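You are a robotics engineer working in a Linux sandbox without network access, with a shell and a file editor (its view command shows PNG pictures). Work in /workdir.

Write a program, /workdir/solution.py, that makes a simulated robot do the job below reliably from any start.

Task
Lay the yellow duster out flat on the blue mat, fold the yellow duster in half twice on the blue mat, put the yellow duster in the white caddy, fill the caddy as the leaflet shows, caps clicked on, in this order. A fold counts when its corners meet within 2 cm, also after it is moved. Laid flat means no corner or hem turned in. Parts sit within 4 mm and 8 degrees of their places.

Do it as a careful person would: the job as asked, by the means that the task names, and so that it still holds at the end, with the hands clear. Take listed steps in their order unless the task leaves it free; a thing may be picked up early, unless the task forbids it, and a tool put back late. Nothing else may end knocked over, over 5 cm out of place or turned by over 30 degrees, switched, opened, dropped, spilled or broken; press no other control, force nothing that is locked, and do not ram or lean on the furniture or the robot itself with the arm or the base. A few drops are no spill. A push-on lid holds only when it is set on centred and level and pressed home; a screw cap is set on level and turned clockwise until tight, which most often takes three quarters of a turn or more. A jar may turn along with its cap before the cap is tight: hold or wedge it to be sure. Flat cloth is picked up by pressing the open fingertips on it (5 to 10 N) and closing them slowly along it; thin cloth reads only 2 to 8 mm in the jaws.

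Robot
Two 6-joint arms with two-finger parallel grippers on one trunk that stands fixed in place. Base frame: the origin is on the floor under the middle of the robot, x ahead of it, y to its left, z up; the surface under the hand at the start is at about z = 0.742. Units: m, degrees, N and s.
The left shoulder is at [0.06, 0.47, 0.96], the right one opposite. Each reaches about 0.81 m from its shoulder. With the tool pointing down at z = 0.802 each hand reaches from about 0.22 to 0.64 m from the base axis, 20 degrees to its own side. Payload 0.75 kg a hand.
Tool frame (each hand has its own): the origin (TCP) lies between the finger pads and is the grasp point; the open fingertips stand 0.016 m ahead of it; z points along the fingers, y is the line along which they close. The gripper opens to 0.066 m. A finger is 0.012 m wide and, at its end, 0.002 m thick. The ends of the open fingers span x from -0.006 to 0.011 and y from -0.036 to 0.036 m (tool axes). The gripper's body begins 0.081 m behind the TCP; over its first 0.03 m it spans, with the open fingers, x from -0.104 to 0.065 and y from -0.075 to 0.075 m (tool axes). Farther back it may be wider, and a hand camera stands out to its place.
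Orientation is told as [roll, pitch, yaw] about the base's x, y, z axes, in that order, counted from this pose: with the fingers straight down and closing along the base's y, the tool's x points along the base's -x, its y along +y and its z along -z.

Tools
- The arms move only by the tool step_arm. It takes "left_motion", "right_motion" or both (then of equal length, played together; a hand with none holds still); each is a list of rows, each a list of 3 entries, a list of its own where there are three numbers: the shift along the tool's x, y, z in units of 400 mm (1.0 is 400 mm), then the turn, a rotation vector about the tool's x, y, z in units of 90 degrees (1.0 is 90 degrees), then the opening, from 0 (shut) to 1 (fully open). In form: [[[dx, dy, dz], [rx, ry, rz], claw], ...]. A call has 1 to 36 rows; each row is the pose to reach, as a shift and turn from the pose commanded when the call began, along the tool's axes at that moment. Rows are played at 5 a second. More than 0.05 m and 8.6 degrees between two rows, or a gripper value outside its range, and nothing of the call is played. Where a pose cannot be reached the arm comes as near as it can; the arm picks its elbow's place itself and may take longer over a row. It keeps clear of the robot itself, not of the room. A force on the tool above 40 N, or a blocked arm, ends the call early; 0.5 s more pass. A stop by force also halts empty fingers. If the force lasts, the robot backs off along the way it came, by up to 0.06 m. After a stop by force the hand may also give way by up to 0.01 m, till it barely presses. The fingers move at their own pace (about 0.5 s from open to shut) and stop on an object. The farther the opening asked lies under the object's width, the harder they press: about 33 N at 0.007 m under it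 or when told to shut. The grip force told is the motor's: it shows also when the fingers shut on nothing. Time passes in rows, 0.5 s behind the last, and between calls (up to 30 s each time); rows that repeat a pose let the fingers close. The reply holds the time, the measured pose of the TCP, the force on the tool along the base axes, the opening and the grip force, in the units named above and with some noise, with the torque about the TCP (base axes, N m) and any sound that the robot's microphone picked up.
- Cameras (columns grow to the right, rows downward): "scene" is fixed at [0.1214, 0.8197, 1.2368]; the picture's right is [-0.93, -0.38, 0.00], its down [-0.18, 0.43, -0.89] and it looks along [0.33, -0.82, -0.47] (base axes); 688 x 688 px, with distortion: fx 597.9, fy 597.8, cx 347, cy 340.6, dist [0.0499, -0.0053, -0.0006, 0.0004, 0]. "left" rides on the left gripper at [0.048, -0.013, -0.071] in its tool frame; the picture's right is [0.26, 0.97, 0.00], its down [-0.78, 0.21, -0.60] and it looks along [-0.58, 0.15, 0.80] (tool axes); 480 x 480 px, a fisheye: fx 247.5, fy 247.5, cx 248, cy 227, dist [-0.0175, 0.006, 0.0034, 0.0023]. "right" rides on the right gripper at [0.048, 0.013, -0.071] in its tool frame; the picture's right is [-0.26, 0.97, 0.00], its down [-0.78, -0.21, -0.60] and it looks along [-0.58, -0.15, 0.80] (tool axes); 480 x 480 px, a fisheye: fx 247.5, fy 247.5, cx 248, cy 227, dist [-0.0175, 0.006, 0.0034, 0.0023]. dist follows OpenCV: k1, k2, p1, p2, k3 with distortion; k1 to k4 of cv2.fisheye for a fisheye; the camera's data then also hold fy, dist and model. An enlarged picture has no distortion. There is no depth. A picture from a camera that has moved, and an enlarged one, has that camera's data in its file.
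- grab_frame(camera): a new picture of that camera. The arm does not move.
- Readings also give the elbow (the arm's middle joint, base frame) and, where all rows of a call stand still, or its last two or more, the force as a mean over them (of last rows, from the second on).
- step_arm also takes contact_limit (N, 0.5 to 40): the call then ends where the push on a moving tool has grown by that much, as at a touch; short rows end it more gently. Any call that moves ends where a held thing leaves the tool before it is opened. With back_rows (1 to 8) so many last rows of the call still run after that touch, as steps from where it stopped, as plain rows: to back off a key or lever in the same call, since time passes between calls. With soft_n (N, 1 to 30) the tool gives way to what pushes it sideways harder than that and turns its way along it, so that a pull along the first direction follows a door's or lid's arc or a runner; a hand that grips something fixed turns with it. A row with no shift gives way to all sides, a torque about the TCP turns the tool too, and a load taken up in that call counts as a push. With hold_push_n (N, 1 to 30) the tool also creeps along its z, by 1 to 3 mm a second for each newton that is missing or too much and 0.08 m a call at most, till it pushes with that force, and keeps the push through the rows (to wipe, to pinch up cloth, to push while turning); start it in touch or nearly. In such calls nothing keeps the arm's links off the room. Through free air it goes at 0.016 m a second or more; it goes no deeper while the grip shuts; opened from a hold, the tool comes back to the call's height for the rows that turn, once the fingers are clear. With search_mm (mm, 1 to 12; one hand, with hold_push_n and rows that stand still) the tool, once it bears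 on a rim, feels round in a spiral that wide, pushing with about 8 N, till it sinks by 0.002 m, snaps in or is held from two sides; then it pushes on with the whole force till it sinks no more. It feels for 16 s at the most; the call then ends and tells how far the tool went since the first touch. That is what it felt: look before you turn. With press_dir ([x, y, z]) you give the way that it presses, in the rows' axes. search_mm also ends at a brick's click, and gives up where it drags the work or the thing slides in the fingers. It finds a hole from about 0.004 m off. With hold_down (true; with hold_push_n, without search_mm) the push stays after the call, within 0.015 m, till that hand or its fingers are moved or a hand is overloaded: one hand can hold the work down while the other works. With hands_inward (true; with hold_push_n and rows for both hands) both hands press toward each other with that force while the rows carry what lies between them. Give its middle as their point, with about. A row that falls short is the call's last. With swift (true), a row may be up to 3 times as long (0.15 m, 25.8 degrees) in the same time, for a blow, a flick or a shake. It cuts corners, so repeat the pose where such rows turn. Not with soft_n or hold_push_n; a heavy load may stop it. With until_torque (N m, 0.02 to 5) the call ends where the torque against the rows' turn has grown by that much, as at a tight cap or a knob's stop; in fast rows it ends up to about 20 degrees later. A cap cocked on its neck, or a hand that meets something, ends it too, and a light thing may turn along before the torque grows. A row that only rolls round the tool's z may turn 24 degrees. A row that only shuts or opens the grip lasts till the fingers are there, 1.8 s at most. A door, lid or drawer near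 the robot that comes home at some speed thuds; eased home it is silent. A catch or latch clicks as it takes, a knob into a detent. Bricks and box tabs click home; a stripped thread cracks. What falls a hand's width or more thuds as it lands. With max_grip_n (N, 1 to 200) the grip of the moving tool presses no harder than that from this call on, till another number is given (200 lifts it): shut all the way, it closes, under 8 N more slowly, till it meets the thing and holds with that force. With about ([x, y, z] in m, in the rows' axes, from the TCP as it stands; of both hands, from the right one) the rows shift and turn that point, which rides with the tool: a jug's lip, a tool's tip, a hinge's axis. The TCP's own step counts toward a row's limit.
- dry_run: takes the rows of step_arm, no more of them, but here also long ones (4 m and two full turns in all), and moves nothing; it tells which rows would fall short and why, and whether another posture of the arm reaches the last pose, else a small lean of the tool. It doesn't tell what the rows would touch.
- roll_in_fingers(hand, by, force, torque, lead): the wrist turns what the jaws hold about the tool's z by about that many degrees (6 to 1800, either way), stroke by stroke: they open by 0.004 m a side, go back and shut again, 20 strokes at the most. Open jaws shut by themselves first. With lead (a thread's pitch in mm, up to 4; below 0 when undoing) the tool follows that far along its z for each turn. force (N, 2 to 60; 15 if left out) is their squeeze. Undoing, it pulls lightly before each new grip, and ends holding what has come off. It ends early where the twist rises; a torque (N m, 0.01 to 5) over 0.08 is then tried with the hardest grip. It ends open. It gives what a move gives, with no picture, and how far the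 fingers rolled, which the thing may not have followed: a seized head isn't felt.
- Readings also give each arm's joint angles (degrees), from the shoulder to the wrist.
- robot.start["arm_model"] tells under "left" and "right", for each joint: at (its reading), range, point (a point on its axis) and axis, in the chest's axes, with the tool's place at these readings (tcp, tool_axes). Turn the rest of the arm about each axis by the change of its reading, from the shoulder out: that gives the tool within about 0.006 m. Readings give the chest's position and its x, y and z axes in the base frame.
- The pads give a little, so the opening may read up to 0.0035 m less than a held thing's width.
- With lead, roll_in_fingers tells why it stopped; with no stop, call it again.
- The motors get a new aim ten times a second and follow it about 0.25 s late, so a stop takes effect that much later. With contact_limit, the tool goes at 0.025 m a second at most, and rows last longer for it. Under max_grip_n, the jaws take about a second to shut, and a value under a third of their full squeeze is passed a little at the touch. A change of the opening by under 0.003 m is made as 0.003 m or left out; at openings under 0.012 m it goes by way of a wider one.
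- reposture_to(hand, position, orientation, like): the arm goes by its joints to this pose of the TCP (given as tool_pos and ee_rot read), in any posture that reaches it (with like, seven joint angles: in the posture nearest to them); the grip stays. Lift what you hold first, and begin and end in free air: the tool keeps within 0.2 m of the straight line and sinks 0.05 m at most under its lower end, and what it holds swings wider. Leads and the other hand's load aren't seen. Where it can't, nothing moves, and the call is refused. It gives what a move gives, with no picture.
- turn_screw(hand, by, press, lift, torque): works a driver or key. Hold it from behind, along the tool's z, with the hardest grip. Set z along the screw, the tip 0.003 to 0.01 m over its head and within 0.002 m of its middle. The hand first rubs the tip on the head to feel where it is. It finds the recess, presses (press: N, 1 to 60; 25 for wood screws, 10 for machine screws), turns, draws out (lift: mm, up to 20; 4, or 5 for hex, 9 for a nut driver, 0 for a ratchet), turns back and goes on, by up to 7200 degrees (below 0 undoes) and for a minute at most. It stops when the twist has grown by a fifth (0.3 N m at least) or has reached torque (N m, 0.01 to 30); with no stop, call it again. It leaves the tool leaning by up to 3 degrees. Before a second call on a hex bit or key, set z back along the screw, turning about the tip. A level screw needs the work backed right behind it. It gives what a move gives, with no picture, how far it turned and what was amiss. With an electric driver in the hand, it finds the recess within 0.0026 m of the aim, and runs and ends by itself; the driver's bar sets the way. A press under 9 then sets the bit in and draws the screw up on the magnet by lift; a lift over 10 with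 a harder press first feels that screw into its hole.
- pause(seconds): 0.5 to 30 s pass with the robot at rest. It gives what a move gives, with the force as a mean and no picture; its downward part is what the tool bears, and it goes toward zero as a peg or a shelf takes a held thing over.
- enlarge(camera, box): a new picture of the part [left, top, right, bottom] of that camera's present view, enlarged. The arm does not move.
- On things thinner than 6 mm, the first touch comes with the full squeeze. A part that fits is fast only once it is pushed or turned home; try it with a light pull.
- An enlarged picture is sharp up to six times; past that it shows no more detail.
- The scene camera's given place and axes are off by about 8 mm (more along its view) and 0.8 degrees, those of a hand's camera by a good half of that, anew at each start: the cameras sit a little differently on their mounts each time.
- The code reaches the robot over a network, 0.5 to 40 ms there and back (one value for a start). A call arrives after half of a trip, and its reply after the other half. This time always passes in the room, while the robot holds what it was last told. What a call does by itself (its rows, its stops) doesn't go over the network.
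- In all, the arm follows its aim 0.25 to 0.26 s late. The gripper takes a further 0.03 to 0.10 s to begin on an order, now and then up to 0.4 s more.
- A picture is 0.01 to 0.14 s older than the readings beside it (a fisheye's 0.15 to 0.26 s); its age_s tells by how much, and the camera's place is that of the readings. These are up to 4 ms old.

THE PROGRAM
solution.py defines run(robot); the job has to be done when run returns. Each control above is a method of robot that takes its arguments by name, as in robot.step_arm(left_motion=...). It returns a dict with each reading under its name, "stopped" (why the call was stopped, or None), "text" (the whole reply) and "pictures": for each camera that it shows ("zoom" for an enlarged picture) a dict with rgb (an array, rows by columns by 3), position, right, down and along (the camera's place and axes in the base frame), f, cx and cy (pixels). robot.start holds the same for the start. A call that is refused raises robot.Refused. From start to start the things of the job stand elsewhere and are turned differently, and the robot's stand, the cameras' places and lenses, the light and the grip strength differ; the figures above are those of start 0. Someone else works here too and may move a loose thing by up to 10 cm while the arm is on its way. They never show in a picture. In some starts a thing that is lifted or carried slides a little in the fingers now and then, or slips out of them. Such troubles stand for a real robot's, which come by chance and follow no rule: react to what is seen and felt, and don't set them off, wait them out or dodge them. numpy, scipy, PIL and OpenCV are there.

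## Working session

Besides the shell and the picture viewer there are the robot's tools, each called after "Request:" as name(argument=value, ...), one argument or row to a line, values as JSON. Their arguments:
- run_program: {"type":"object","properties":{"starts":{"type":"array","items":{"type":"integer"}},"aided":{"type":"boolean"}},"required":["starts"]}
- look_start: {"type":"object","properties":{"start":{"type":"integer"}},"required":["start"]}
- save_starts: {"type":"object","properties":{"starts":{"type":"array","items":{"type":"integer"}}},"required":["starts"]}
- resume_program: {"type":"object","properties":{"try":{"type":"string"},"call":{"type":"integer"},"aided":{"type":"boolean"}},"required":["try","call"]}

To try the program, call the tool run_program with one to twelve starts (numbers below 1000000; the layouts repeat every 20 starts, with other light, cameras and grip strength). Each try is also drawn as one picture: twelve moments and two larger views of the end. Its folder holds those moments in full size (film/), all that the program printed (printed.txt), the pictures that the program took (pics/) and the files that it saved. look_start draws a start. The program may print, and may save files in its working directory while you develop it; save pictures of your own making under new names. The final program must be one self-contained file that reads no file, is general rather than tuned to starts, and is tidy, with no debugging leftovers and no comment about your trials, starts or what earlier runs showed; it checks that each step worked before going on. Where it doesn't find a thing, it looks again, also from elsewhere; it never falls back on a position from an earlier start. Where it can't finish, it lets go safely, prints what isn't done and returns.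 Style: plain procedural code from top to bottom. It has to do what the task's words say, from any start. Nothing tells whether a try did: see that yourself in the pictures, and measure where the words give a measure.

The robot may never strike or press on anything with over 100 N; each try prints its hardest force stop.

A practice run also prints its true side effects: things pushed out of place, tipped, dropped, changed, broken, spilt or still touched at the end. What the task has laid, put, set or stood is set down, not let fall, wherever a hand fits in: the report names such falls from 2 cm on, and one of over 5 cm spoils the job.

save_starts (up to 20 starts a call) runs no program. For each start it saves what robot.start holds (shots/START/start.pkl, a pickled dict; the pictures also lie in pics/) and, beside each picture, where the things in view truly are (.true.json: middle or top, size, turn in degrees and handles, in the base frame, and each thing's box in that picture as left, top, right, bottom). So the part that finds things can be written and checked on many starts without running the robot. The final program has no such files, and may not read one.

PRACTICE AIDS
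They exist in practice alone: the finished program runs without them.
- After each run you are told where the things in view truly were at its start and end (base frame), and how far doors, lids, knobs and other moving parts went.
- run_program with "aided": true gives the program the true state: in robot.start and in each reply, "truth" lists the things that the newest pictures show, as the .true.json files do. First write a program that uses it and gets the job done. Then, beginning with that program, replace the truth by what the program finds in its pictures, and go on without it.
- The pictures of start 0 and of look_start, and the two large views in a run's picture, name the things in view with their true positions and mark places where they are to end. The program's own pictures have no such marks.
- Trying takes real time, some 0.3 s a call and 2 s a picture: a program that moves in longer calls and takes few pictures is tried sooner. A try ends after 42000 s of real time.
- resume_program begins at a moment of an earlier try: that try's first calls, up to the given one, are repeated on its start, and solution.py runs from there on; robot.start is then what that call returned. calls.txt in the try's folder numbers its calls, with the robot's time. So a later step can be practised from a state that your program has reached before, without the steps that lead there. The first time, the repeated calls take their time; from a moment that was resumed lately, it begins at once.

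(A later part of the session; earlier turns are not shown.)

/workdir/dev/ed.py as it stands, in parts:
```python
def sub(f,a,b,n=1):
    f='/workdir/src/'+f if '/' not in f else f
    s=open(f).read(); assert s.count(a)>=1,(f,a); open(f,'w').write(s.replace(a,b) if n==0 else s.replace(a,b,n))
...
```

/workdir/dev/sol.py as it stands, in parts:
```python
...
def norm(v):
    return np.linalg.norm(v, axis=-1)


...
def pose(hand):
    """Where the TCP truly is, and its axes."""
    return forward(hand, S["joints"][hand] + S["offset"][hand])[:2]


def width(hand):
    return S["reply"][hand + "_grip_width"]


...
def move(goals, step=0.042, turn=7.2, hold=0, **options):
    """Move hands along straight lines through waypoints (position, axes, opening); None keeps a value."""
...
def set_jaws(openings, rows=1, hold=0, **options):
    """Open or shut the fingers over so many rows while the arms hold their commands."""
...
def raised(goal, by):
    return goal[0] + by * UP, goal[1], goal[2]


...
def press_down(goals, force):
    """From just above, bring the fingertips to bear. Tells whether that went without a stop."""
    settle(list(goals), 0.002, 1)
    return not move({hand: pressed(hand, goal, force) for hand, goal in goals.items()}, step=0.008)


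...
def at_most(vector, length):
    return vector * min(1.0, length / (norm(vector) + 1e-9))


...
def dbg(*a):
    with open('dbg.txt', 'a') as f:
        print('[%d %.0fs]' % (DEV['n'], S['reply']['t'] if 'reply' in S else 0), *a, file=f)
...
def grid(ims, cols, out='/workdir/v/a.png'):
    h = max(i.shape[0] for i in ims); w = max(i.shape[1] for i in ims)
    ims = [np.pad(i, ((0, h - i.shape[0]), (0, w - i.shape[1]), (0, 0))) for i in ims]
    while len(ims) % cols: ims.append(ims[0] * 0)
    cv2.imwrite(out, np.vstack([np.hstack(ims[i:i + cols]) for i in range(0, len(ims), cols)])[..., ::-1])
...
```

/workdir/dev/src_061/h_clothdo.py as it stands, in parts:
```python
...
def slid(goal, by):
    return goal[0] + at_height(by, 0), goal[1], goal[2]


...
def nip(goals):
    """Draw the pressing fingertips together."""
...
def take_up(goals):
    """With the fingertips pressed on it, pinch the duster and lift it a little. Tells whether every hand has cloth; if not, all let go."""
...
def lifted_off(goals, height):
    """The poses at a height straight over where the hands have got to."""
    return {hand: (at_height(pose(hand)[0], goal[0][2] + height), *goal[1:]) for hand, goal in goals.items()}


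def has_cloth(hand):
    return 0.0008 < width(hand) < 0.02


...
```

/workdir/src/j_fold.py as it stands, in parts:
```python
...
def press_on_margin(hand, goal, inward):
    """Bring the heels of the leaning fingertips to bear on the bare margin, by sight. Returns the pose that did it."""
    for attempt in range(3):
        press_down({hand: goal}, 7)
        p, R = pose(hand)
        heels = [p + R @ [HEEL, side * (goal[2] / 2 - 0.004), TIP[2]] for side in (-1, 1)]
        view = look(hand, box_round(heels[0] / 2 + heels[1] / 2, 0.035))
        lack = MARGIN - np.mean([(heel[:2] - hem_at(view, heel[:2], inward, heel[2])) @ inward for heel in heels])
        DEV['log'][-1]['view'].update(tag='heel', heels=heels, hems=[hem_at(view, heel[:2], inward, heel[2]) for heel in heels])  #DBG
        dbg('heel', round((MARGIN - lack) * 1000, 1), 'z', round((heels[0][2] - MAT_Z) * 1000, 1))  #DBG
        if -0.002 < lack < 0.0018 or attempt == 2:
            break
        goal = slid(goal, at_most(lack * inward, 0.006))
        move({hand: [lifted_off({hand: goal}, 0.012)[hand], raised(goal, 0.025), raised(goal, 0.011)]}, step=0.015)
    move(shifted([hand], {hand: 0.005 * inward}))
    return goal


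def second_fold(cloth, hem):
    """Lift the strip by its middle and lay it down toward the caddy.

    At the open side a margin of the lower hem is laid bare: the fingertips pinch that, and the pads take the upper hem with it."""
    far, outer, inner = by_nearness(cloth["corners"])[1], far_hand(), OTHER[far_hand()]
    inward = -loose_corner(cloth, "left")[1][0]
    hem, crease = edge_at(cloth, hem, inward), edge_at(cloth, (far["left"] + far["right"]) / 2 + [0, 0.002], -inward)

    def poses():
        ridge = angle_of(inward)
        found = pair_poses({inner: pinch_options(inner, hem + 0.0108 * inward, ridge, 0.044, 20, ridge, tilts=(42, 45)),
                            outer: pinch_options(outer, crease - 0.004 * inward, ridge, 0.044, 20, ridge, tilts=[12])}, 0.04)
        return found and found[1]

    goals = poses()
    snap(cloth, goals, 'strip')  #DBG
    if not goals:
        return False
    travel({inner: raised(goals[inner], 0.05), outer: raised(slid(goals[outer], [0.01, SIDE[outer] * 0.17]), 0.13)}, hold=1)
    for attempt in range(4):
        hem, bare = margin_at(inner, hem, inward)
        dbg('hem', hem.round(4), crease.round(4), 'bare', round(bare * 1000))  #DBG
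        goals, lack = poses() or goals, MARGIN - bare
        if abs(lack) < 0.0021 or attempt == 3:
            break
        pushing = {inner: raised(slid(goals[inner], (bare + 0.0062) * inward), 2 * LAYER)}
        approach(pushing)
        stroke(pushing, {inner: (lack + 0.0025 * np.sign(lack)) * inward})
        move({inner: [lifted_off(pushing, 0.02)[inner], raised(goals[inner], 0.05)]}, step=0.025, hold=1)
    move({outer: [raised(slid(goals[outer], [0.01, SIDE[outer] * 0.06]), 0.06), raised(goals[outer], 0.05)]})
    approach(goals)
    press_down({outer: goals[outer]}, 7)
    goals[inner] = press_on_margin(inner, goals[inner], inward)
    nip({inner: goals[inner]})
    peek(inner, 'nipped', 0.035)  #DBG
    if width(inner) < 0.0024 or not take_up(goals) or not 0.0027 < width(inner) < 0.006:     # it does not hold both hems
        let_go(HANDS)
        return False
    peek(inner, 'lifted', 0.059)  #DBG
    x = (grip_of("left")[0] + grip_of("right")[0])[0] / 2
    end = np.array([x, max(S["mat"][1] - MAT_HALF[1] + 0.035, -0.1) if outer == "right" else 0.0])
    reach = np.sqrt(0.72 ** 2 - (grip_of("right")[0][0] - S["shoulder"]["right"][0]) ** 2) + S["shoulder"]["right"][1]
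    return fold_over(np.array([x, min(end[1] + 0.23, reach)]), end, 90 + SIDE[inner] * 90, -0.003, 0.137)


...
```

```bash
cd /workdir; cat dev/stat41.py; python3 dev/stat41.py '062_*'
```

```text
import sys,glob,os,re
sys.path.insert(0,'/workdir/dev')
from sol import *
for d in sorted(glob.glob('/workdir/runs/'+sys.argv[1])):
    log,views=load_run(os.path.basename(d)); byn={l['n']:l for l in log}
    def at(n,h):
        S['reply']=byn[n]; take_readings(byn[n]); p,R=pose(h); return p+R@[HEEL,0,TIP[2]]
    for v in views:
        if v.get('tag')!='heel': continue
        h=v['camera']; n=v['n']; hem=np.mean(v['hems'],0); s='%s %s n%d hem %.1f |'%(d[-4:],h[0],n,hem[0]*1000)
        for k in range(n-3,n):
            l=byn[k]
            if l['call']!='step_arm' or h+'_motion' not in l['kw']: s+='        -          |'; continue
            p,R,_=l['aim'][h]; a=p+R@[HEEL,0,TIP[2]]; q=at(k,h)
            s+=' aim %5.1f is %5.1f z%5.1f |'%((a[0]-hem[0])*1000,(q[0]-hem[0])*1000,(q[2]-MAT_Z)*1000)
        print(s)
5581 r n282 hem 362.7 |        -          | aim   3.0 is   2.1 z  8.0 | aim   1.7 is   2.7 z -0.8 |
5581 r n285 hem 361.2 |        -          | aim   9.8 is   9.1 z  9.5 | aim   8.4 is  10.5 z -0.1 |
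5581 r n288 hem 361.2 |        -          | aim   7.2 is   7.0 z  8.8 | aim   5.9 is   7.1 z -0.3 |
5581 r n548 hem 366.2 |        -          |        -          | aim   1.9 is   0.7 z -0.9 |
5581 r n551 hem 362.2 |        -          | aim  13.3 is  13.4 z  9.6 | aim  11.8 is  14.9 z  0.7 |
5581 r n555 hem 363.9 | aim   5.6 is   4.4 z  7.5 | aim   5.6 is   5.3 z  9.6 | aim   4.2 is   5.8 z -0.2 |
5583 l n171 hem 359.7 |        -          | aim   9.0 is   8.5 z  8.8 | aim   7.7 is   9.2 z  2.2 |
5583 l n516 hem 352.3 |        -          | aim   9.9 is   8.8 z  8.2 | aim   8.7 is  10.0 z  2.2 |
5585 r n444 hem 294.6 |        -          | aim  10.6 is  10.5 z 10.0 | aim   9.8 is  11.4 z  3.9 |
5585 r n448 hem 295.2 | aim   6.6 is   5.2 z  6.6 | aim   6.6 is   6.1 z 10.0 | aim   5.8 is   6.2 z  3.5 |
5587 l n163 hem 300.6 |        -          | aim   6.9 is   6.2 z  8.5 | aim   5.8 is   5.9 z  1.1 |
5587 l n166 hem 301.0 |        -          | aim   8.7 is   8.7 z  9.0 | aim   7.6 is   8.2 z  1.0 |
5587 l n307 hem 270.9 | aim  11.7 is  27.8 z 51.4 |        -          | aim   9.9 is  14.7 z  0.9 |
5587 l n310 hem 272.2 |        -          | aim   4.4 is   4.3 z 10.1 | aim   2.7 is   5.0 z  0.2 |
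5587 l n314 hem 270.3 | aim   9.3 is   8.8 z 10.9 | aim   9.3 is   9.6 z  9.3 | aim   7.5 is   9.2 z  0.2 |
5590 l n178 hem 297.8 |        -          |        -          | aim   2.8 is   2.6 z -0.4 |
5590 l n181 hem 295.2 |        -          | aim  11.9 is  13.2 z  9.5 | aim  10.8 is  13.6 z  0.5 |
5590 l n184 hem 296.5 |        -          | aim   5.0 is   4.4 z  8.6 | aim   4.0 is   4.5 z -0.5 |
5590 l n386 hem 302.0 |        -          | aim   2.5 is  -0.7 z  8.3 | aim   1.4 is   0.2 z -1.2 |
5590 l n390 hem 299.1 | aim  11.3 is  12.1 z  9.0 | aim  11.3 is  12.5 z  9.5 | aim  10.3 is  11.7 z -0.1 |
5590 l n394 hem 300.3 | aim   6.4 is   5.0 z  7.0 | aim   6.4 is   5.2 z 10.1 | aim   5.3 is   5.6 z -0.4 |
5590 l n521 hem 300.3 |        -          | aim   4.9 is   5.0 z  9.0 | aim   3.9 is   5.0 z -0.4 |
5590 l n525 hem 299.8 | aim   8.4 is   9.8 z  8.0 | aim   8.4 is  10.2 z  9.0 | aim   7.4 is   9.1 z -0.3 |
5591 l n165 hem 300.5 |        -          | aim   5.5 is   4.4 z  9.0 | aim   4.4 is   5.1 z  0.6 |
5591 l n169 hem 299.9 | aim   8.9 is   7.9 z  8.1 | aim   8.9 is   8.3 z 11.1 | aim   7.8 is   8.9 z  0.9 |
5593 l n207 hem 301.2 |        -          | aim   8.7 is   9.1 z  7.8 | aim   7.6 is   8.7 z  2.8 |
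5595 l n332 hem 301.1 |        -          |        -          | aim   6.5 is   6.7 z  0.6 |
5596 l n209 hem 303.4 |        -          | aim   6.1 is   4.5 z  9.0 | aim   5.0 is   5.7 z -0.0 |
5596 l n213 hem 303.4 | aim   8.3 is   7.3 z  9.0 | aim   8.3 is   8.1 z  9.7 | aim   7.2 is   8.1 z  0.1 |
5597 l n164 hem 315.0 |        -          | aim   7.0 is   5.5 z  7.1 | aim   6.0 is   6.1 z  1.1 |
5597 l n168 hem 314.2 | aim   9.8 is   7.8 z  8.9 | aim   9.8 is   9.7 z  8.2 | aim   8.7 is  10.5 z  1.3 |
5597 l n171 hem 314.8 |        -          | aim   6.7 is   6.4 z  9.3 | aim   5.6 is   6.5 z  1.3 |
5597 l n429 hem 316.4 |        -          | aim   7.3 is   6.8 z 10.6 | aim   6.3 is   7.4 z  1.3 |
5598 r n194 hem 311.8 |        -          | aim  -0.4 is   0.3 z  8.6 | aim  -1.3 is  -1.9 z -3.6 |
5598 r n198 hem 306.8 | aim  10.7 is   8.1 z  7.6 | aim  10.7 is  11.9 z  8.6 | aim   9.7 is  13.0 z -1.4 |
5598 r n202 hem 311.0 | aim   1.4 is  -1.2 z  6.9 | aim   1.4 is  -0.7 z  7.3 | aim   0.5 is  -0.6 z -3.2 |
5598 r n326 hem 319.1 |        -          | aim   0.7 is  -0.4 z  8.1 | aim  -0.3 is  -1.5 z -3.4 |
5598 r n329 hem 315.8 |        -          | aim   9.9 is   9.0 z 10.2 | aim   8.9 is   9.0 z -1.8 |
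5598 r n460 hem 300.7 |        -          | aim   5.7 is   5.5 z  8.6 | aim   4.7 is   5.5 z -2.0 |
5598 r n464 hem 300.7 | aim   8.3 is   8.6 z 11.4 | aim   8.3 is   8.5 z  9.0 | aim   7.2 is   8.4 z -1.8 |
5599 l n348 hem 301.1 |        -          | aim   8.6 is   8.1 z 10.3 | aim   7.5 is   7.9 z  1.3 |
```

```bash
cd /workdir; cat > dev/stat45.py <<'E'
import sys,glob,os,re,numpy as np
for d in sorted(sum([glob.glob('/workdir/runs/'+p) for p in sys.argv[1:]],[])):
    last={}
    for l in open(d+'/dbg.txt'):
        t=re.match(r'\[(\d+) (\d+)s\] (.*)',l)
        if not t: continue
        n,_,r=t.groups()
        if r.startswith('ORDER'): o=eval(r[6:]); last={}
        m=re.match(r'T (\w+) ([\d.]+) (\[[^\]]*\]) (\[\[.*\]\])',r)
        if m and m[1] in('FOLD2','EVEN2','TRAY'):
            C=np.array(eval(m[4]))[o]; last[m[1]]=' '.join('%3d,%3d,%2d'%tuple(C[i]-C[1]) for i in (0,2,3))+' (%2d)'%max(np.linalg.norm(a-b) for a in C for b in C)
            if m[1]=='TRAY': print(d[-13:-10]+d[-5:],*[last.get(k) for k in('FOLD2','EVEN2','TRAY')],sep='  |  ')
E
python3 dev/stat45.py '06[012]_*' '05[789]_*'
```

```text
061t5560  |    2, -3,-2  -6,  8,-2  -1,  7, 7 (13)  |    2, -3,-2  -6,  7,-2  -2,  7, 5 (12)  |    1, -4,-2  -5,  8,-2  -8, -2, 6 (13)
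061t5562  |    8,  1,-1  -7, 13, 1   0, 12, 5 (19)  |    8,  1, 0  -6, 15, 0   1, 13, 5 (19)  |    6, -2,-1  -4, 17, 0   1,  2, 6 (21)
061t5563  |   19, 11, 0  22, 27, 2  14, 27, 8 (34)  |   19, 11, 0  22, 26, 1   2, 25, 2 (34)  |   21,  1, 0  25, 14,10   3,  6, 5 (30)
061t5564  |    2, -6,-5   1,  2, 1  11,  5, 2 (15)  |    2, -6,-5   1,  2, 1  11,  5, 1 (15)  |    2, -7,-5   1,  3, 0  10,  1, 3 (13)
061t5566  |    0,-11,-1  -1,  4, 1   1,  4, 8 (17)  |    0,-11,-1  -1,  4, 1   1,  5, 7 (17)  |   -2, -8,-2  -1,  2, 2   1,  2, 8 (14)
061t5568  |    3, -9, 0   1,  4, 6   0,  2, 7 (14)  |    3, -9, 0   1,  4, 6   0,  2, 7 (14)  |    1, -9, 0   1,  2, 7   0,  0, 8 (13)
061t5574  |    4, -6,-1  -5,  3, 7   5,  4,10 (15)  |    4, -6,-1  -5,  4, 5   5,  5, 7 (14)  |    3, -7, 0  -5,  3, 8  -3, -5,10 (15)
061t5577  |    5, -3,-1 -10,  8,-1  -5,  7, 6 (18)  |    5, -3,-1 -10,  9,-1  -5,  7, 5 (19)  |    4, -2,-1 -11, -2,-1 -10, -6, 6 (16)
061t5578  |   21, -1, 0  -3, -2, 0  14,  5, 6 (24)  |   23,  1, 0  -9, -2, 0   4,  7, 5 (32)  |   22, -4, 0  -8,  1, 0   2, -8, 5 (30)
062t5583  |   10,  1,-2   3,  6, 2  10, 11, 5 (15)  |   11,  1,-1   4,  6, 2  10, 12, 5 (16)  |    3, -6,-2   5,  2, 3  13,  5, 8 (17)
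062t5583  |    2,-11, 0  11, 16,13  10, 14,15 (31)  |    2,-11, 0   9, 17, 9   9, 17,11 (30)  |    0,-12, 0  15, 10,19   2, -1,16 (32)
062t5590  |    1, -5,-1  -7,  6, 1  -3,  3, 8 (13)  |    1, -5,-1  -7,  6, 1  -3,  3, 8 (13)  |    1, -4,-2  -6,  2, 1  -3,  0, 7 (10)
062t5591  |    0, -3,-2 -12,  7,-1  -2,  6,10 (15)  |    0, -3,-1 -12,  7, 0  -3, 10, 7 (15)  |   -2, -4,-1 -11,  0, 2  -5,  1, 9 (11)
062t5593  |   -1, -3,-1 -14,  9, 2  -8,  8, 9 (17)  |   -1, -3,-1 -15,  9, 1  -8,  9, 6 (18)  |   -2, -3,-1 -14,  2, 2 -10,  2, 9 (14)
062t5595  |    3, -8,-1  -1,  1, 7   7,  4, 7 (14)  |    3, -8,-1  -2,  3, 6   7,  5, 6 (15)  |    2, -7,-2   0,  1, 6   9,  3, 6 (14)
062t5596  |    4, -2,-2  -3,  8, 1   1,  7, 7 (13)  |    4, -2,-1  -3,  8, 2   1,  9, 6 (13)  |    2, -2,-2  -3,  1, 1  -1,  0, 6 ( 8)
062t5597  |    3, -8, 0   2,  4, 4  11, -1,20 (22)  |    3, -8, 0   2,  4, 3   9,  2,19 (22)  |    1, -6, 0   1,  3, 4   9, -2,19 (21)
062t5599  |    1, -6,-5   2,  8,-3   4,  8, 9 (20)  |    1, -6,-4   2,  8,-2   4,  8, 9 (19)  |    1, -9,-5   1,  7,-2   2, -4, 9 (16)
```

```bash
cd /workdir; PYTHONPATH=dev python3 - <<'E'
from ed import *
sub('j_fold.py','''    for attempt in range(3):
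        press_down({hand: goal}, 7)''','''    for attempt in range(4):
        press_down({hand: goal}, 7)''')
sub('j_fold.py','lack < 0.0018 or attempt == 2:','lack < 0.0018 or attempt == 3:')
sub('j_fold.py','at_most(lack * inward, 0.006)','at_most(0.6 * lack * inward, 0.005)')
sub('j_fold.py','+ [0, 0.002], -inward)','+ [0, 0.0045], -inward)')
E
cat dev/stat36.py; python3 dev/stat36.py '062_*'; python3 dev/stat19.py '062_*' | cut -c1-250; cat src/g_clothsee.py
```

```text
import sys,glob,re,numpy as np,collections
seqs=[]
for d in sorted(sum([glob.glob('/workdir/runs/'+p) for p in sys.argv[1:]],[])):
    try: L=open(d+'/dbg.txt').read().split('\n')
    except: continue
    cur=[]
    for l in L:
        t=re.match(r'\[(\d+) (\d+)s\] (.*)',l)
        if not t: continue
        n,s,r=t.groups()
        if r.startswith('STEP'):
            p=r.split()
            if p[1]=='0' and cur: seqs.append((d[-13:],cur,False)); cur=[]
            cur.append((int(s),p[2],float(p[3])))
        if r.startswith('T FLAT') and cur: seqs.append((d[-13:],cur,True)); cur=[]
    if cur: seqs.append((d[-13:],cur,False))
print(len(seqs),'ok',sum(s[2] for s in seqs))
T=[c[-1][0]-c[0][0] for _,c,ok in seqs if ok]; print('time',np.percentile(T,[10,25,50,75,90,95]), np.sum([c[-1][0]-c[0][0] for _,c,ok in seqs])/len(T))
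for name,c,ok in seqs:
    print(name[:3],name[-4:],'OK' if ok else '--',c[-1][0]-c[0][0],' '.join('%s%d'%({'None':'','kite':'K','laid':'a','spread':'t','smoothed':'s','missed':'m'}[a],min(99,x*100)) for _,a,x in c))
25 ok 20
time [ 91.7  135.75 161.5  294.5  439.   453.85] 305.35
062 5581 OK 317 19 K36 a34 a46 a45 a45 a45 K43 a57 a81 a49 a73 a93 s99 s99
062 5581 OK 271 29 K27 a54 a45 a49 a37 a63 a87 t99 s99
062 5583 OK 150 20 K31 a60 a87 t99 s99
062 5583 OK 418 26 K34 a31 a40 a53 a64 a34 a43 a99 s99 s99 s99 t97 s99
062 5585 OK 565 21 K30 a52 a30 K28 K28 a47 a88 m89 a81 t94 s99 s99 s99 m97 s99 s99 s99 m98 s99
062 5587 OK 138 26 K37 a52 a87 t99 s99
062 5587 OK 95 46 a80 t97 s99
062 5587 -- 255 51 52 a84 a83 t96 s96 s96 t88 t92
062 5590 OK 142 19 K33 a57 a89 t97 s99
062 5590 OK 173 26 K37 a44 a70 a84 t98 s99
062 5590 OK 83 45 a85 t97 s98
062 5591 OK 138 19 K35 a49 a86 t99 s99
062 5591 -- 462 27 K31 a43 a74 m72 a34 a43 a74 t90 t78 a61 a67 a75 a63 a67 K46
062 5593 OK 195 19 K45 a51 a87 t94 s99 s99
062 5593 -- 375 27 27 K27 a20 a41 a39 a34 a58 a68 a76 a74 a84 t99
062 5595 OK 448 20 K42 a41 a60 a60 a57 a58 a67 K41 a47 a37 a47 a89 t96 s99
062 5595 -- 139 25 K32 a43 a43 a29 a60
062 5596 OK 186 21 K41 a47 a58 a33 a79 t98 s99
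062 5596 -- 380 27 K41 a35 a64 a58 a69 a75 a90 s87 a84 m83 a84 t93 s99
062 5597 OK 135 19 K30 a47 a80 t96 s99
062 5597 OK 287 28 K27 a45 a91 t99 s99 s99 s99 t91 s99 s99
062 5598 OK 136 18 K44 a45 a93 t98 s99
062 5598 OK 92 50 a81 t97 s98
062 5598 OK 89 49 a80 t97 s99
062 5599 OK 438 27 K41 a57 a73 t82 a84 m38 a42 a73 a88 m87 K46 a49 a73 a99 s99
5581
   r0 1 F@360 0.99 | F 45,4 57,6 [192,325] | A 3,-9 4,-8 [162,328] b3 b8 w3 w7.6/3 | F2 4,0 -13,11 1,14 z6 =20 [178,165] | E2 4,0 -14,10 0,13 z5 =20 -> False@483
   r1 1 F@754 0.98 | F 24,21 64,18 [193,334] | A 2,-4 -2,-8 [164,326] b0 b14 b6 w2.5 w1.9/2.5 | F2 17,-7 -24,276 -14,266 z9 =286 -> False@871 END=286  wall 5732
5583
   r0 1 F@194 0.98 | F 27,4 29,4 [179,322] | A 2,-4 1,-8 [163,325] b6 w4.1 w4.1/9 | F2 10,1 3,6 10,11 z7 =15 [163,163] | E2 11,1 4,6 10,12 z6 =16 [166,165] | TY 3,-6 5,2 13,5 z10 =17 [164,169] -> True@315
   r1 1 F@733 1.0 | F 29,15 50,18 [191,333] | A 7,-3 3,-1 [161,328] b8 w5.8 w5.8/8.4 | F2 2,-11 11,16 10,14 z15 =31 [163,162] | E2 2,-11 9,17 9,17 z11 =30 [164,161] | TY 0,-12 15,10 2,-1 z19 =32 [160,176] -> False@877 END=32  wall 5630
5585
   r0 1 F@609 0.99 | F 26,0 54,0 [181,322] | A 5,-7 1,-7 [163,327] b6 w3.7 w9/3.7 | F2 25,7 0,2 -3,-12 z15 =37 [171,162] | E2 25,7 0,3 -4,-11 z12 =36 -> False@706 END=36  wall 4506
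5587
   r0 1 F@182 1.0 | F 48,-11 25,-10 [178,328] | A 5,-5 -4,-9 [163,325] b6 w2.4 w2.4/8.6 | F2 8,-1 15,272 23,270 z5 =273 -> False@260
   r1 1 F@355 0.99 | F 23,-1 29,1 [179,324] | A 2,-6 -3,-6 [160,327] b47 b38 b18 b28 w2.6 w2.6/0 w0.2 | F2 -29,3 0,316 -53,292 z2 =316 -> False@490 END=420  wall 4640
5590
   r0 1 F@186 0.97 | F 45,-8 27,-10 [179,324] | A 0,-5 -3,-9 [160,325] b1 b6 w3.7 w3.7/8.8 | F2 1,-5 -7,6 -3,3 z9 =13 [165,164] | E2 1,-5 -7,6 -3,3 z9 =13 [165,165] | TY 1,-4 -6,2 -3,0 z9 =10 [165,162] -> True@328
   r1 1 F@501 0.98 | F 30,-1 28,-4 [178,320] | A 1,-6 -4,-9 [162,326] b4 b9 w2.4 w2.4/2 | F2 11,-7 9,272 16,266 z9 =279 -> False@589
   r2 1 F@672 0.98 | F 27,9 57,6 [179,324] | A 4,-4 1,-9 [161,323] b9 w4.1 w4.1/8.5 | F2 7,-6 -12,1 12,3 z8 =24 [170,163] | E2 7,-6 -12,1 11,3 z8 =23 -> False@787 END=23  wall 4866
5591
   r0 1 F@182 0.98 | F 30,-3 30,-4 [180,323] | A -2,-7 -2,-8 [163,328] b2 b7 w3.8 w3.8/8.3 | F2 0,-3 -12,7 -2,6 z12 =15 [167,166] | E2 0,-3 -12,7 -3,10 z8 =15 [169,166] | TY -2,-4 -11,0 -5,1 z10 =11 [169,162] -> True@309 END=356  wall 5064
5593
   r0 1 F@240 0.99 | F 34,11 48,8 [180,327] | A 2,0 0,-5 [162,321] b7 w4.5 w4.5/8.6 | F2 -1,-3 -14,9 -8,8 z10 =17 [173,162] | E2 -1,-3 -15,9 -8,9 z7 =18 [173,164] | TY -2,-3 -14,2 -10,2 z10 =14 [172,160] -> True@374 END=440  wall 5004
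5595
   r0 1 F@493 0.99 | F 26,1 24,4 [176,325] | A 4,-3 2,-6 [162,325] b8 w4 w4/8.4 | F2 3,-8 -1,1 7,4 z8 =14 [159,162] | E2 3,-8 -2,3 7,5 z7 =15 [163,162] | TY 2,-7 0,1 9,3 z8 =14 [156,160] -> True@610 END=291  wall 5238
5596
   r0 1 F@231 0.98 | F 23,1 27,4 [176,321] | A -3,-4 1,-3 [159,325] b2 b10 b4 b9 w3.5 w3.5/8.2 | F2 4,-2 -3,8 1,7 z9 =13 [162,162] | E2 4,-2 -3,8 1,9 z7 =13 [164,165] | TY 2,-2 -3,1 -1,0 z8 =8 [163,164] -> True@364 END=443  wall 4757
5597
   r0 1 F@179 0.99 | F 31,0 28,-4 [180,320] | A 1,-5 -1,-8 [162,324] b3 b8 w3.6 w3.6/8.6 | F2 7,-3 -11,9 -7,7 z10 =21 [174,162] | E2 7,-3 -12,9 -7,7 z8 =22 [177,164] -> False@273
   r1 1 F@560 0.98 | F 22,-2 30,-10 [180,319] | A 3,-3 0,-9 [164,322] b4 b6 w3.6 w3.6/7.9 | F2 3,-8 2,4 11,-1 z20 =22 [164,163] | E2 3,-8 2,4 9,2 z19 =22 [166,163] | TY 1,-6 1,3 9,-2 z19 =21 [165,160] -> False@686 END=21  wall 4319
5598
   r0 1 F@198 1.0 | F 36,6 43,3 [179,324] | A 3,-6 0,-8 [160,327] b6 w0 | F2 4,-6 10,317 10,309 z8 =323 -> False@297
   r1 1 F@389 0.97 | F 29,0 26,-1 [180,324] | A 4,-4 -2,-8 [163,324] b7 w2.2 | F2 4,-7 14,286 17,287 z4 =294 -> False@469
   r2 1 F@558 0.99 | F 28,19 63,20 [189,336] | A 4,2 14,10 [162,322] b7 w4.4 w1.5/4.4 | F2 5,-14 4,4 28,2 z12 =30 [163,169] | E2 5,-14 4,4 28,2 z12 =30 -> False@670 END=30  wall 4210
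5599
   r0 1 F@483 0.99 | F 41,15 64,14 [190,333] | A 5,-5 1,-5 [161,327] b6 w2.9 w2.9/8.3 | F2 1,-6 2,8 4,8 z14 =20 [161,164] | E2 1,-6 2,8 4,8 z13 =19 [163,165] | TY 1,-9 1,7 2,-4 z14 =16 [160,168] -> False@627 END=16  wall 4148


# ---------------------------------------------------------------- seeing the duster

SIDE_LENGTH = 0.313
CELL = 0.0015
PLAN = np.stack([*np.meshgrid(np.arange(0.15, 0.87, CELL), np.arange(-0.6, 0.68, CELL), indexing="ij")], -1)


def cloth_mask(view):
    h, s, v = hsv(view)
    sure = tidy((h > 40) & (h < 62) & (s > 0.5) & (v > 25), 2)
    return tidy((h > 38) & (h < 90) & (s > 0.25) & grow(sure, 8))


def bare_mask(view):
    """Where the mat, the table or the caddy is seen."""
    h, s, v = hsv(view)
    return ((h > 150) & (h < 250) & (s > 0.15) & (v > 50) & ((h > 196) | (s < 0.4))) | ((s < 0.3) & (v > 100))


def footprint(views, heights):
    """The cells of the plan over which, at one of the heights, some camera sees the duster and none sees past it."""
    masks = [(cloth_mask(view), bare_mask(view)) for view in views]
    found = np.zeros(PLAN.shape[:2], bool)
    for z in heights:
        points = np.dstack([PLAN, np.full(PLAN.shape[:2], MAT_Z + z)])
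        seen, past = np.zeros_like(found), np.zeros_like(found)
        for view, (cloth, bare) in zip(views, masks):
            pixels = project(view, points)
            seen |= sample(cloth.astype(np.float32), pixels) > 0.5
            past |= sample((bare & ~cloth).astype(np.float32), pixels) > 0.5
        found |= seen & ~past
    labels, count = ndimage.label(tidy(found, 2))
    sizes = np.bincount(labels.ravel())[1:]
    return ndimage.binary_fill_holes(labels == 1 + sizes.argmax()) if count and sizes.max() * CELL ** 2 > 0.004 else None


def outline_of(cells, spacing=0.002):
    """Evenly spaced points round a footprint, anticlockwise."""
    contour = max(cv2.findContours(cells.astype(np.uint8), cv2.RETR_EXTERNAL, cv2.CHAIN_APPROX_NONE)[0], key=len)[:, 0]
    points = ndimage.gaussian_filter1d(PLAN[contour[:, 1], contour[:, 0]], 1.0, axis=0, mode="wrap")
    if cv2.contourArea(points.astype(np.float32), True) < 0:
        points = points[::-1]
    points = np.vstack([points, points[:1]])
    along = np.r_[0, np.cumsum(norm(np.diff(points, axis=0)))]
    marks = np.arange(0, along[-1], spacing)
    return np.c_[np.interp(marks, along, points[:, 0]), np.interp(marks, along, points[:, 1])]


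def cross(a, b):
    return a[..., 0] * b[..., 1] - a[..., 1] * b[..., 0]


def inner_angles(outline, span):
    ahead, behind = np.roll(outline, -span, 0) - outline, np.roll(outline, span, 0) - outline
    return np.degrees(np.arctan2(cross(ahead, behind), (ahead * behind).sum(1))) % 360


def outline_tips(outline):
    """The outline's convex vertices: place, inward direction, angle and index."""
    angles = inner_angles(outline, 10)
    found = []
    for i in np.flatnonzero((angles < 150) & (angles == ndimage.minimum_filter1d(angles, 21, mode="wrap"))):
        ahead = np.roll(outline, -i, 0)
        behind = np.roll(ahead[::-1], 1, 0)
        a, b = unit(ahead[13] - ahead[3]), unit(behind[13] - behind[3])
        found.append(dict(at=outline[i], inward=unit(unit(ahead[18] - ahead[0]) + unit(behind[18] - behind[0])), index=i,
                          angle=np.degrees(np.arctan2(cross(a, b), a @ b))))
    return found


def bulge(outline, a, b):
    """How far the outline strays from the straight line between two of its points, the shorter way round."""
    i, j = sorted(norm(outline - point).argmin() for point in (a, b))
    between = outline[i:j + 1] if j - i < len(outline) / 2 else np.vstack([outline[j:], outline[:i + 1]])
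    return np.abs(cross(between - a, unit(b - a))).max()


def edge_at(cloth, near, inward):
    """The point of the outline on the line through a point, on the side that inward points away from."""
    off = cloth["outline"] - near
    return near + inward * (off[np.abs(cross(off, inward)) < 0.012] @ inward).min()


def survey_pose(hand, centre, height=1.13):
    heading = bearing(hand, centre)
    out = min(0.46, norm(centre[:2] - S["shoulder"][hand][:2]) - 0.13)
    return at_height(S["shoulder"][hand][:2] + out * direction(heading), height), facing(heading, 8), JAW


def box_round(centre, half, top=MAT_Z):
    return np.array([[centre[0] + a * half, centre[1] + b * half, z] for a in (-1, 0, 1) for b in (-1, 0, 1) for z in (MAT_Z, top)])


def quad_of(outline):
    """The four corners of a roughly rectangular outline, anticlockwise, and those of the least rectangle round it."""
    box = cv2.boxPoints(cv2.minAreaRect((outline * 1000).astype(np.float32))).astype(float) / 1000
    box = box if cross(box[1] - box[0], box[2] - box[1]) > 0 else box[::-1]
    outward = unit(box - np.roll(box, 1, 0)) + unit(box - np.roll(box, -1, 0))
    return np.array([sharpened(outline, i) for i in (outline @ outward.T).argmax(0)]), box


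def sharpened(outline, index):
    """Where the two sides of a rounded vertex meet."""
    ahead = np.roll(outline, -index, 0)
    behind = np.roll(ahead[::-1], 1, 0)
    (p, a), (q, b) = [(side[5:12].mean(0), unit(side[14:22].mean(0) - side[5:12].mean(0))) for side in (ahead, behind)]
    shift = p + a * cross(q - p, b) / (cross(a, b) + 1e-9) - outline[index]
    return outline[index] + shift * min(1, 0.008 / norm(shift))


def describe_cloth(views, heights=(0.002, 0.012, 0.024)):
    cells = footprint(views, heights)
    if cells is None:
        return None
    outline = outline_of(cells)
    corners, box = quad_of(outline)
    return dict(views=views, outline=outline, tips=outline_tips(outline), centre=PLAN[cells].mean(0),
                share=cells.sum() * (CELL / SIDE_LENGTH) ** 2, corners=corners, box=box)


def survey(centre, half=0.25):
    """Look down on the duster from two places: with both hands, or with one where it lies to a side."""
    if abs(centre[1]) < 0.21:
        travel({hand: survey_pose(hand, centre) for hand in HANDS}, hold=1)
        return describe_cloth([look(hand, box_round(centre, half)) for hand in HANDS])
    hand, views = "left" if centre[1] > 0 else "right", []
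    for shift in ([0.06, 0.05], [0.0, -0.12]):
        R = facing(bearing(hand, centre), 8)
        p = pulled_in(hand, at_height(centre + np.multiply(shift, [1, SIDE[hand]]), 1.02), R)
        travel({hand: (p, R, JAW), OTHER[hand]: rest_pose(OTHER[hand])}, hold=1)
        views.append(look(hand, box_round(centre, 0.7 * half)))
    return describe_cloth(views)


def find_cloth(near, half=0.25):
    """Look for the duster about a place, and then all over the table."""
    for spot in [near] + list(S["mat"][:2] + np.array([[0, 0], [-0.1, 0.34], [-0.05, -0.34], [0.15, 0.3]])):
        cloth = survey(spot, half)
        if cloth is not None and np.abs(cloth["outline"] - spot).max() > 0.96 * half:
            cloth = survey(cloth["centre"], 0.28)
        if cloth is not None:
            return cloth
        half = 0.3
    raise GiveUp("the duster was not found")


def cloth_light(view):
    """The logarithm of the duster's brightness, far less beside it; where fingers are in the way; and where the duster is."""
    if "light" not in view:
        light, seen = np.log(view["rgb"][..., :2].astype(np.float32).mean(2) + 5), cloth_mask(view)
        view["light"] = np.dstack([np.where(seen, light, light - 0.6), grow(finger_mask(view), 14), seen]).astype(np.float32)
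    return view["light"]


def edges_at(view, at, outward):
    """The edges that are met on the way out through a point, each as a point and a direction. The last is the outline.

    The edge of a layer that lies on another shows as a thin dark line."""
    along = np.array([-outward[1], outward[0], 0])
    out, across, slopes = np.arange(-0.045, 0.06, 0.0005), np.arange(-0.011, 0.0111, 0.001), np.arange(-0.3, 0.31, 0.05)
    outward, drops = at_height(outward, 0), []
    for slope in slopes:
        points = at + (out[:, None] + slope * across)[..., None] * outward + across[:, None] * along
        light, hidden, seen = cv2.split(sample(cloth_light(view), project(view, points), 1))
        light = ndimage.gaussian_filter1d(ndimage.uniform_filter1d(light, 5, axis=1), 1.0, axis=0)
        lines = ndimage.grey_closing(light, size=(13, 1)) - light
        steps = np.roll(light, 2, 0) - np.roll(light, -2, 0) - 0.15
        drops.append(np.median(np.maximum(lines, steps) * (ndimage.maximum_filter(hidden, 7) < 0.5), axis=1)[:-2])
    drop = np.max(drops, axis=0)
    drop[:6] = 0
    last = np.flatnonzero((seen[:, len(across) // 2] > 0.5) & (hidden[:, len(across) // 2] < 0.5))
    peaks = signal.find_peaks(drop, 0.04, distance=5, prominence=0.025)[0]
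    return [((at + out[i] * outward)[:2], unit(along + slopes[np.array(drops)[:, i - 1:i + 2].sum(1).argmax()] * outward)[:2])
            for i in peaks if len(last) and i < last[-1] + 4]


def top_corner(view, near, sides):
    """The corner of the uppermost layer, looked for about a point; sides are the two outward directions there."""
    corner = near[:2] - 0.02 * (sides[0] + sides[1])
    edges = [(corner, sides[1]), (corner, sides[0])]
    for i in (0, 1, 0, 1):
        found = edges_at(view, at_height(corner - 0.014 * sides[1 - i], near[2]), sides[i])
        if not found:
            return None
        edges[i] = found[0]
        (p, a), (q, b) = edges
        corner = p + a * cross(q - p, b) / cross(a, b)
    return corner


def outer_corners(view, near, sides):
    """The corners of the duster's outline about a point that point out between two directions, and the corner of the angle that just holds them."""
    steps = np.arange(-0.06, 0.04, 0.0005)
    plan = near[:2] + steps[:, None, None] * sides[0] + steps[:, None] * sides[1]
    pixels = project(view, np.dstack([plan, np.full(plan.shape[:2], near[2])]))
    seen, hidden = sample(cloth_mask(view).astype(np.float32), pixels) > 0.5, sample(cloth_light(view), pixels, 1)[..., 1] > 0.5
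    contours = cv2.findContours(seen.astype(np.uint8), cv2.RETR_EXTERNAL, cv2.CHAIN_APPROX_NONE)[0]
    if not contours:
        return [], near[:2]
    cells = max(contours, key=len)[:, 0]
    reach = ndimage.gaussian_filter1d(cells.sum(1).astype(float), 1, mode="wrap")
    peaks = signal.find_peaks(np.roll(reach, -reach.argmin()), prominence=4)[0] + reach.argmin()
    close = cells[np.abs(cells - cells[reach.argmax()]).max(1) < 70]
    return ([plan[row, column] for column, row in cells[peaks % len(cells)] if min(row, column) > 10 and not hidden[row, column]],
            plan[close[:, 1].max(), close[:, 0].max()])


def on_mat(points, margin=0.0):
    return (np.abs((points - S["mat"][:2]) @ turn_z(S["mat"][2])[:2, :2]) < MAT_HALF - margin).all()


def ground_at(xy):
    """The height of what a thing lies or stands on there."""
    if "caddy" in S and np.abs((xy[:2] - S["caddy"][:2]) @ turn_z(S["caddy"][2])[:2, :2]).max() < TRAY_HALF:
        return FLOOR_Z
    return MAT_Z if on_mat(xy[:2]) else TABLE_Z
```

```bash
cd /workdir; awk '/STEP 6 /{on=1} on{print} /T FLAT/{on=0}' runs/062_start5585/dbg.txt | grep -v -e 'T step' -e stroked | cut -c1-200 | head -60; ls runs/062_start5585/snap* | tr '\n' ' ' | sed 's#runs/062_start5585/##g'
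```

```text
[138 231s] STEP 6 laid 0.475 [330.0, 190.0, 434.0, 26.0] [0, 0, 1, 0] (0.46, [300, 274, 245, 281, 420, 38])
[142 241s] nip ('l', 18, -13, 0.0, 25.4, [-0.0, 5.0, -5.0]) ('r', 12, 89, 0.0025, 32.9, [-3.0, 0.0, -5.0])
[143 241s] STOP stopped in row 3 (left hand): the held thing left the tool; the commanded pose is now the measured one
[148 250s] nip ('l', 18, -13, 0.0027, 16.1, [-0.0, 8.0, -8.0])
[152 256s] STOP stopped in row 4 (left hand): the force on the tool changed by as much as was asked; the commanded pose now lies on the row's line, as far along as the tool got
[152 257s] taut 0.24
[155 262s] laid 0.0 (0.0022, [2.0, 1.0, 3.0]) (0.0025, [3.0, -2.0, 3.0])
[160 268s] STEP 7 laid 0.887 [310.0, 293.0, 276.0, 246.0] [0, 1, 0, 1] (0.85, [206, 258, 288, 305, 419, 311])
[165 277s] nip ('l', 18, -60, 0.0018, 17.1, [-0.0, 5.0, -4.0]) ('r', 18, 34, 0.0, 25.2, [-0.0, -4.0, -8.0])
[170 287s] nip ('r', 18, 34, 0.0, 5.7, [2.0, -9.0, -11.0])
[170 287s] MISSED
[175 293s] STEP 8 missed 0.898 [292.0, 287.0, 274.0, 264.0] [0, 1, 0, 1] (0.85, [220, 255, 289, 292, 427, 301])
[179 303s] nip ('l', 18, -49, 0.003, 17.8, [-3.0, 0.0, -4.0]) ('r', 18, 55, 0.0022, 18.2, [4.0, -8.0, -9.0])
[183 308s] STOP stopped in row 5 (left hand): the force on the tool changed by as much as was asked; the commanded pose now lies on the row's line, as far along as the tool got
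[183 310s] taut 0.25
[186 315s] laid 0.0 (0.003, [2.0, 0.0, 2.0]) (0.0022, [4.0, -3.0, 2.0])
[191 320s] STEP 9 laid 0.819 [274.0, 295.0, 247.0, 314.0] [1, 1, 0, 1] (0.77, [244, 304, 197, 296, 410, 328])
[196 330s] nip ('l', 18, -37, 0.0, 22.3, [-5.0, 1.0, -5.0]) ('r', 12, 51, 0.002, 17.1, [4.0, -6.0, -5.0])
[197 330s] STOP stopped in row 3 (left hand): the held thing left the tool; the commanded pose is now the measured one
[202 338s] nip ('l', 18, -37, 0.0025, 18.0, [3.0, 8.0, -6.0])
[205 347s] laid 0.0 (0.0025, [0.0, 6.0, -0.0]) (0.002, [2.0, -3.0, 1.0])
[218 361s] STEP 10 spread 0.943 [300.0, 296.0, 301.0, 317.0] [1, 1, 1, 1] (0.93, [292, 302, 302, 313, 434, 422])
[218 361s] iron ['left', 'right'] [-12.0, 14.0] [-6.0, -9.0]
[225 372s] iron ['left', 'right'] [7.0, -2.0] [11.0, -3.0]
[238 389s] STEP 11 smoothed 1.01 [312.0, 297.0, 318.0, 317.0] [1, 1, 1, 1] (0.98, [300, 306, 313, 309, 439, 429])
[238 389s] iron ['left', 'right'] [-5.0, 12.0] [1.0, -9.0]
[246 401s] iron ['left', 'right'] [2.0, -0.0] [2.0, -2.0]
[258 417s] STEP 12 smoothed 1.012 [312.0, 301.0, 318.0, 316.0] [1, 1, 1, 1] (0.98, [297, 309, 312, 309, 440, 428])
[258 417s] iron ['left', 'right'] [-4.0, 10.0] [1.0, -8.0]
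[266 429s] iron ['left', 'right'] [2.0, 1.0] [2.0, -2.0]
[279 445s] STEP 13 smoothed 1.013 [316.0, 299.0, 315.0, 317.0] [1, 1, 1, 1] (0.98, [298, 308, 312, 309, 440, 428])
[284 455s] nip ('l', 12, -43, 0.0, 12.0, [-7.0, 0.0, -4.0]) ('r', 18, 45, 0.0022, 17.4, [6.0, -9.0, -6.0])
[285 455s] STOP stopped in row 3 (left hand): the held thing left the tool; the commanded pose is now the measured one
[289 463s] nip ('l', 12, -43, 0.0067, 15.8, [-8.0, -5.0, -5.0])
[290 463s] STOP stopped in row 3 (left hand): the held thing left the tool; the commanded pose is now the measured one
[290 464s] MISSED
[299 473s] STEP 14 missed 0.975 [280.0, 303.0, 317.0, 311.0] [1, 1, 1, 1] (0.95, [295, 300, 304, 312, 441, 415])
[299 473s] iron ['left', 'right'] [-5.0, 20.0] [-7.0, -18.0]
[306 484s] iron ['left', 'right'] [3.0, -1.0] [9.0, -2.0]
[317 499s] STEP 15 smoothed 1.012 [295.0, 313.0, 322.0, 316.0] [1, 1, 1, 1] (0.99, [300, 309, 309, 312, 446, 424])
[317 499s] iron ['left', 'right'] [-5.0, 14.0] [-0.0, -9.0]
[324 510s] iron ['left', 'right'] [-1.0, -4.0] [6.0, -1.0]
[337 527s] STEP 16 smoothed 1.025 [296.0, 316.0, 318.0, 319.0] [1, 1, 1, 1] (0.99, [300, 311, 312, 311, 445, 428])
[337 527s] iron ['left', 'right'] [-3.0, 14.0] [1.0, -8.0]
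[344 538s] iron ['left', 'right'] [-2.0, -2.0] [4.0, -3.0]
[356 554s] STEP 17 smoothed 1.027 [299.0, 317.0, 316.0, 311.0] [1, 1, 1, 1] (1.0, [300, 310, 312, 313, 444, 429])
[361 563s] nip ('l', 12, -45, 0.0, 11.0, [-5.0, 1.0, -4.0]) ('r', 18, 44, 0.0022, 17.8, [8.0, -7.0, -6.0])
[362 563s] STOP stopped in row 3 (left hand): the held thing left the tool; the commanded pose is now the measured one
[367 574s] nip ('l', 12, -45, 0.0, 6.4, [-9.0, -5.0, -5.0])
[367 574s] MISSED
[376 581s] STEP 18 missed 0.986 [293.0, 306.0, 319.0, 311.0] [1, 1, 1, 1] (0.97, [307, 301, 307, 313, 441, 427])
[376 581s] iron ['left', 'right'] [-3.0, 12.0] [-8.0, -13.0]
[383 592s] iron ['left', 'right'] [5.0, 1.0] [6.0, 0.0]
[396 609s] STEP 19 smoothed 1.022 [316.0, 315.0, 314.0, 318.0] [1, 1, 1, 1] (0.99, [312, 316, 310, 311, 449, 435])
[396 609s] ROUND 0 {'peek': 1}
[396 609s] ORDER [2, 3, 0, 1]
[396 609s] T FLAT 0.99 [312, 316, 310, 311, 449, 435] [[602, 251, 5], [290, 263, 11], [272, -53, 4], [582, -58, 11]]
snap_0037.png snap_0049.png snap_0066.png snap_0088.png snap_0101.png snap_0123.png snap_0138.png snap_0160.png snap_0175.png snap_0191.png snap_0218.png snap_0238.png snap_0258.png snap_0279.png snap_0299.png snap_0317.png snap_0337.png snap_0356.png snap_0376.png snap_0396.png snap_0410.png snap_0435.png snap_0463.png snap_0472.png 
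```

```bash
cd /workdir; python3 - <<'E'
import sys; sys.path.insert(0,'dev')
from sol import *
d='runs/062_start5585/'
ims=[cv2.resize(cv2.imread(d+'snap_%04d.png'%n)[...,::-1],(440,440)) for n in (218,238,279,317,356,376)]
grid(ims,3)
E
grep -e '\[2[35]8 ' -e '\[279' runs/062_start5585/dbg.txt | grep 'T step'
```

```text
[238 389s] T step 0.98 [300, 306, 313, 309, 439, 429] [[597, 256, 7], [297, 250, 3], [288, -56, 1], [601, -53, 11]]
[258 417s] T step 0.98 [297, 309, 312, 309, 440, 428] [[597, 257, 6], [300, 253, 1], [288, -56, 1], [600, -52, 11]]
[279 445s] T step 0.98 [298, 308, 312, 309, 440, 428] [[598, 257, 6], [300, 254, 1], [287, -54, 1], [599, -52, 11]]
[299 473s] T step 0.95 [295, 300, 304, 312, 441, 415] [[597, 257, 6], [302, 251, 1], [279, -48, 13], [583, -54, 11]]
[317 499s] T step 0.99 [300, 309, 309, 312, 446, 424] [[598, 255, 5], [298, 252, 1], [279, -57, 4], [588, -57, 11]]
```

View /workdir/v/a.png

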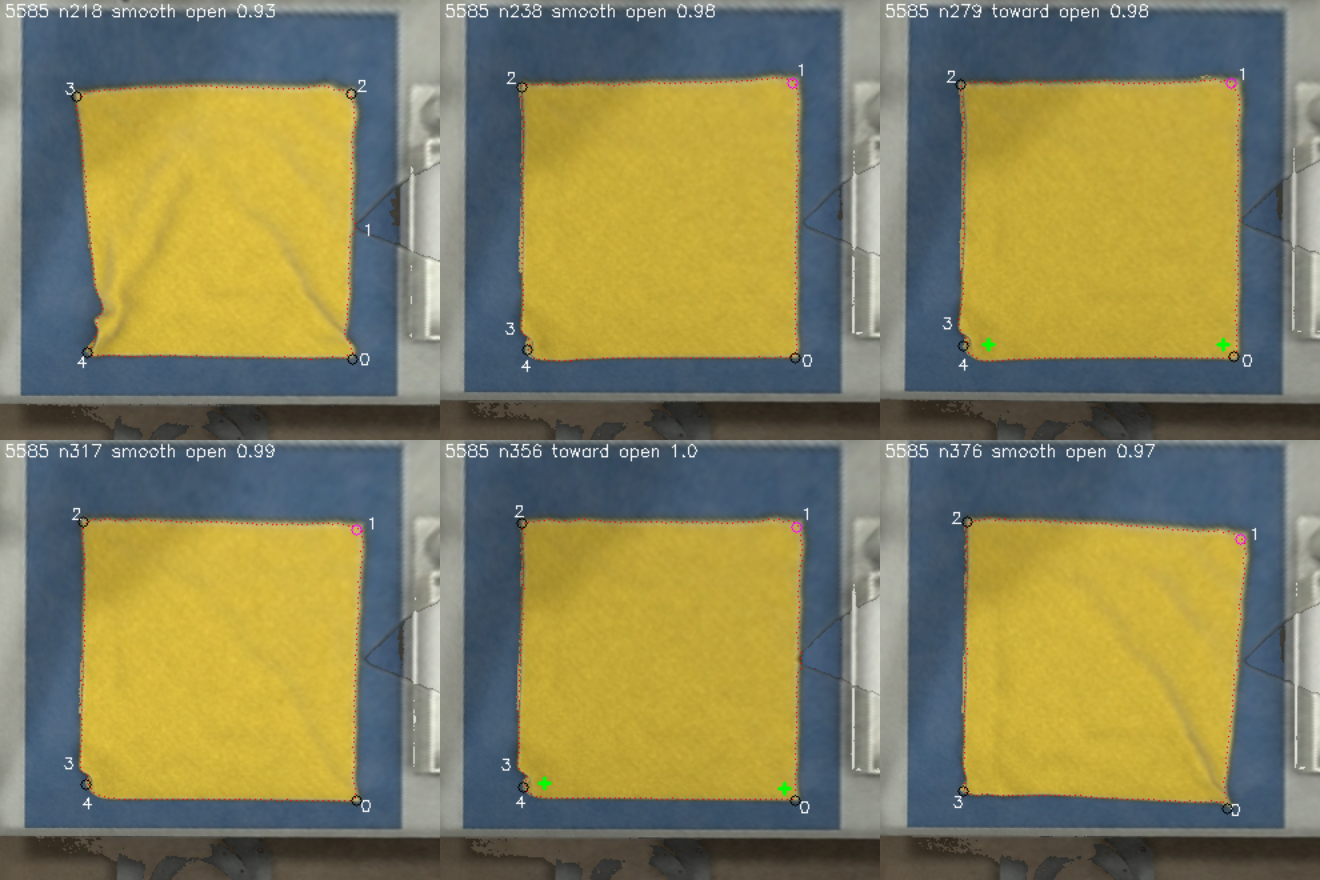

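```bash
cd /workdir; PYTHONPATH=dev python3 - <<'E'
from ed import *
sub('j_fold.py','''def second_fold(cloth, hem):''','''def nip_crease(hand, goal, inward):
    """Pinch the crease; where that takes one layer alone, or none, once more a little farther out, or in. Returns the last pose."""
    nip({hand: goal})
    if width(hand) > 0.004:
        return goal
    goal = slid(goal, (0.004 if has_cloth(hand) else -0.004) * inward)
    dbg('REGRIP')  #DBG
    set_jaws({hand: goal[2]}, rows=3)
    move({hand: [lifted_off({hand: goal}, 0.012)[hand], raised(goal, 0.025), raised(goal, 0.011)]}, step=0.015)
    press_down({hand: goal}, 7)
    return goal


def second_fold(cloth, hem):''')
sub('j_fold.py','''    if width(inner) < 0.0024 or not take_up(goals) or not 0.0027 < width(inner) < 0.006:     # it does not hold both hems
''','''    if width(inner) >= 0.0024:
        goals[outer] = nip_crease(outer, goals[outer], inward)
    if width(inner) < 0.0024 or not take_up(goals) or not 0.0027 < width(inner) < 0.006:     # it does not hold both hems
''')
E
grep -n "def take_up" -A3 src/h_clothdo.py; grep -n "def pressed" -A12 src/*.py
```

```text
91:def take_up(goals):
92-    """With the fingertips pressed on it, pinch the duster and lift it a little. Tells whether every hand has cloth; if not, all let go."""
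93-    nip(goals)
94-    missed = {hand: (*goal[:2], goal[2] + 0.008) for hand, goal in goals.items() if not has_cloth(hand)}
src/b_kin.py:101:def pressed(hand, goal, force):
src/b_kin.py-102-    """The pose to aim at so that the soft arm bears straight down on goal with a force."""
src/b_kin.py-103-    q = inverse(hand, *goal[:2])
src/b_kin.py-104-    p, _, (hinge, wrist_hinge, elbow, wrist) = forward(hand, q)
src/b_kin.py-105-    for joint, axis, point in ((1, hinge, S["shoulder"][hand]), (2, hinge, elbow), (4, wrist_hinge, wrist)):
src/b_kin.py-106-        q[joint] -= force * SOFTNESS[joint] * np.cross(axis, p - point)[2]
src/b_kin.py-107-    return (*forward(hand, q)[:2], goal[2])
src/b_kin.py-108-
src/b_kin.py-109-
src/b_kin.py-110-def sag(hand, q):
src/b_kin.py-111-    """How far gravity pulls each joint off its command (radians)."""
src/b_kin.py-112-    p, R, (hinge, wrist_hinge, elbow, wrist) = forward(hand, q)
src/b_kin.py-113-    shoulder = S["shoulder"][hand]
```

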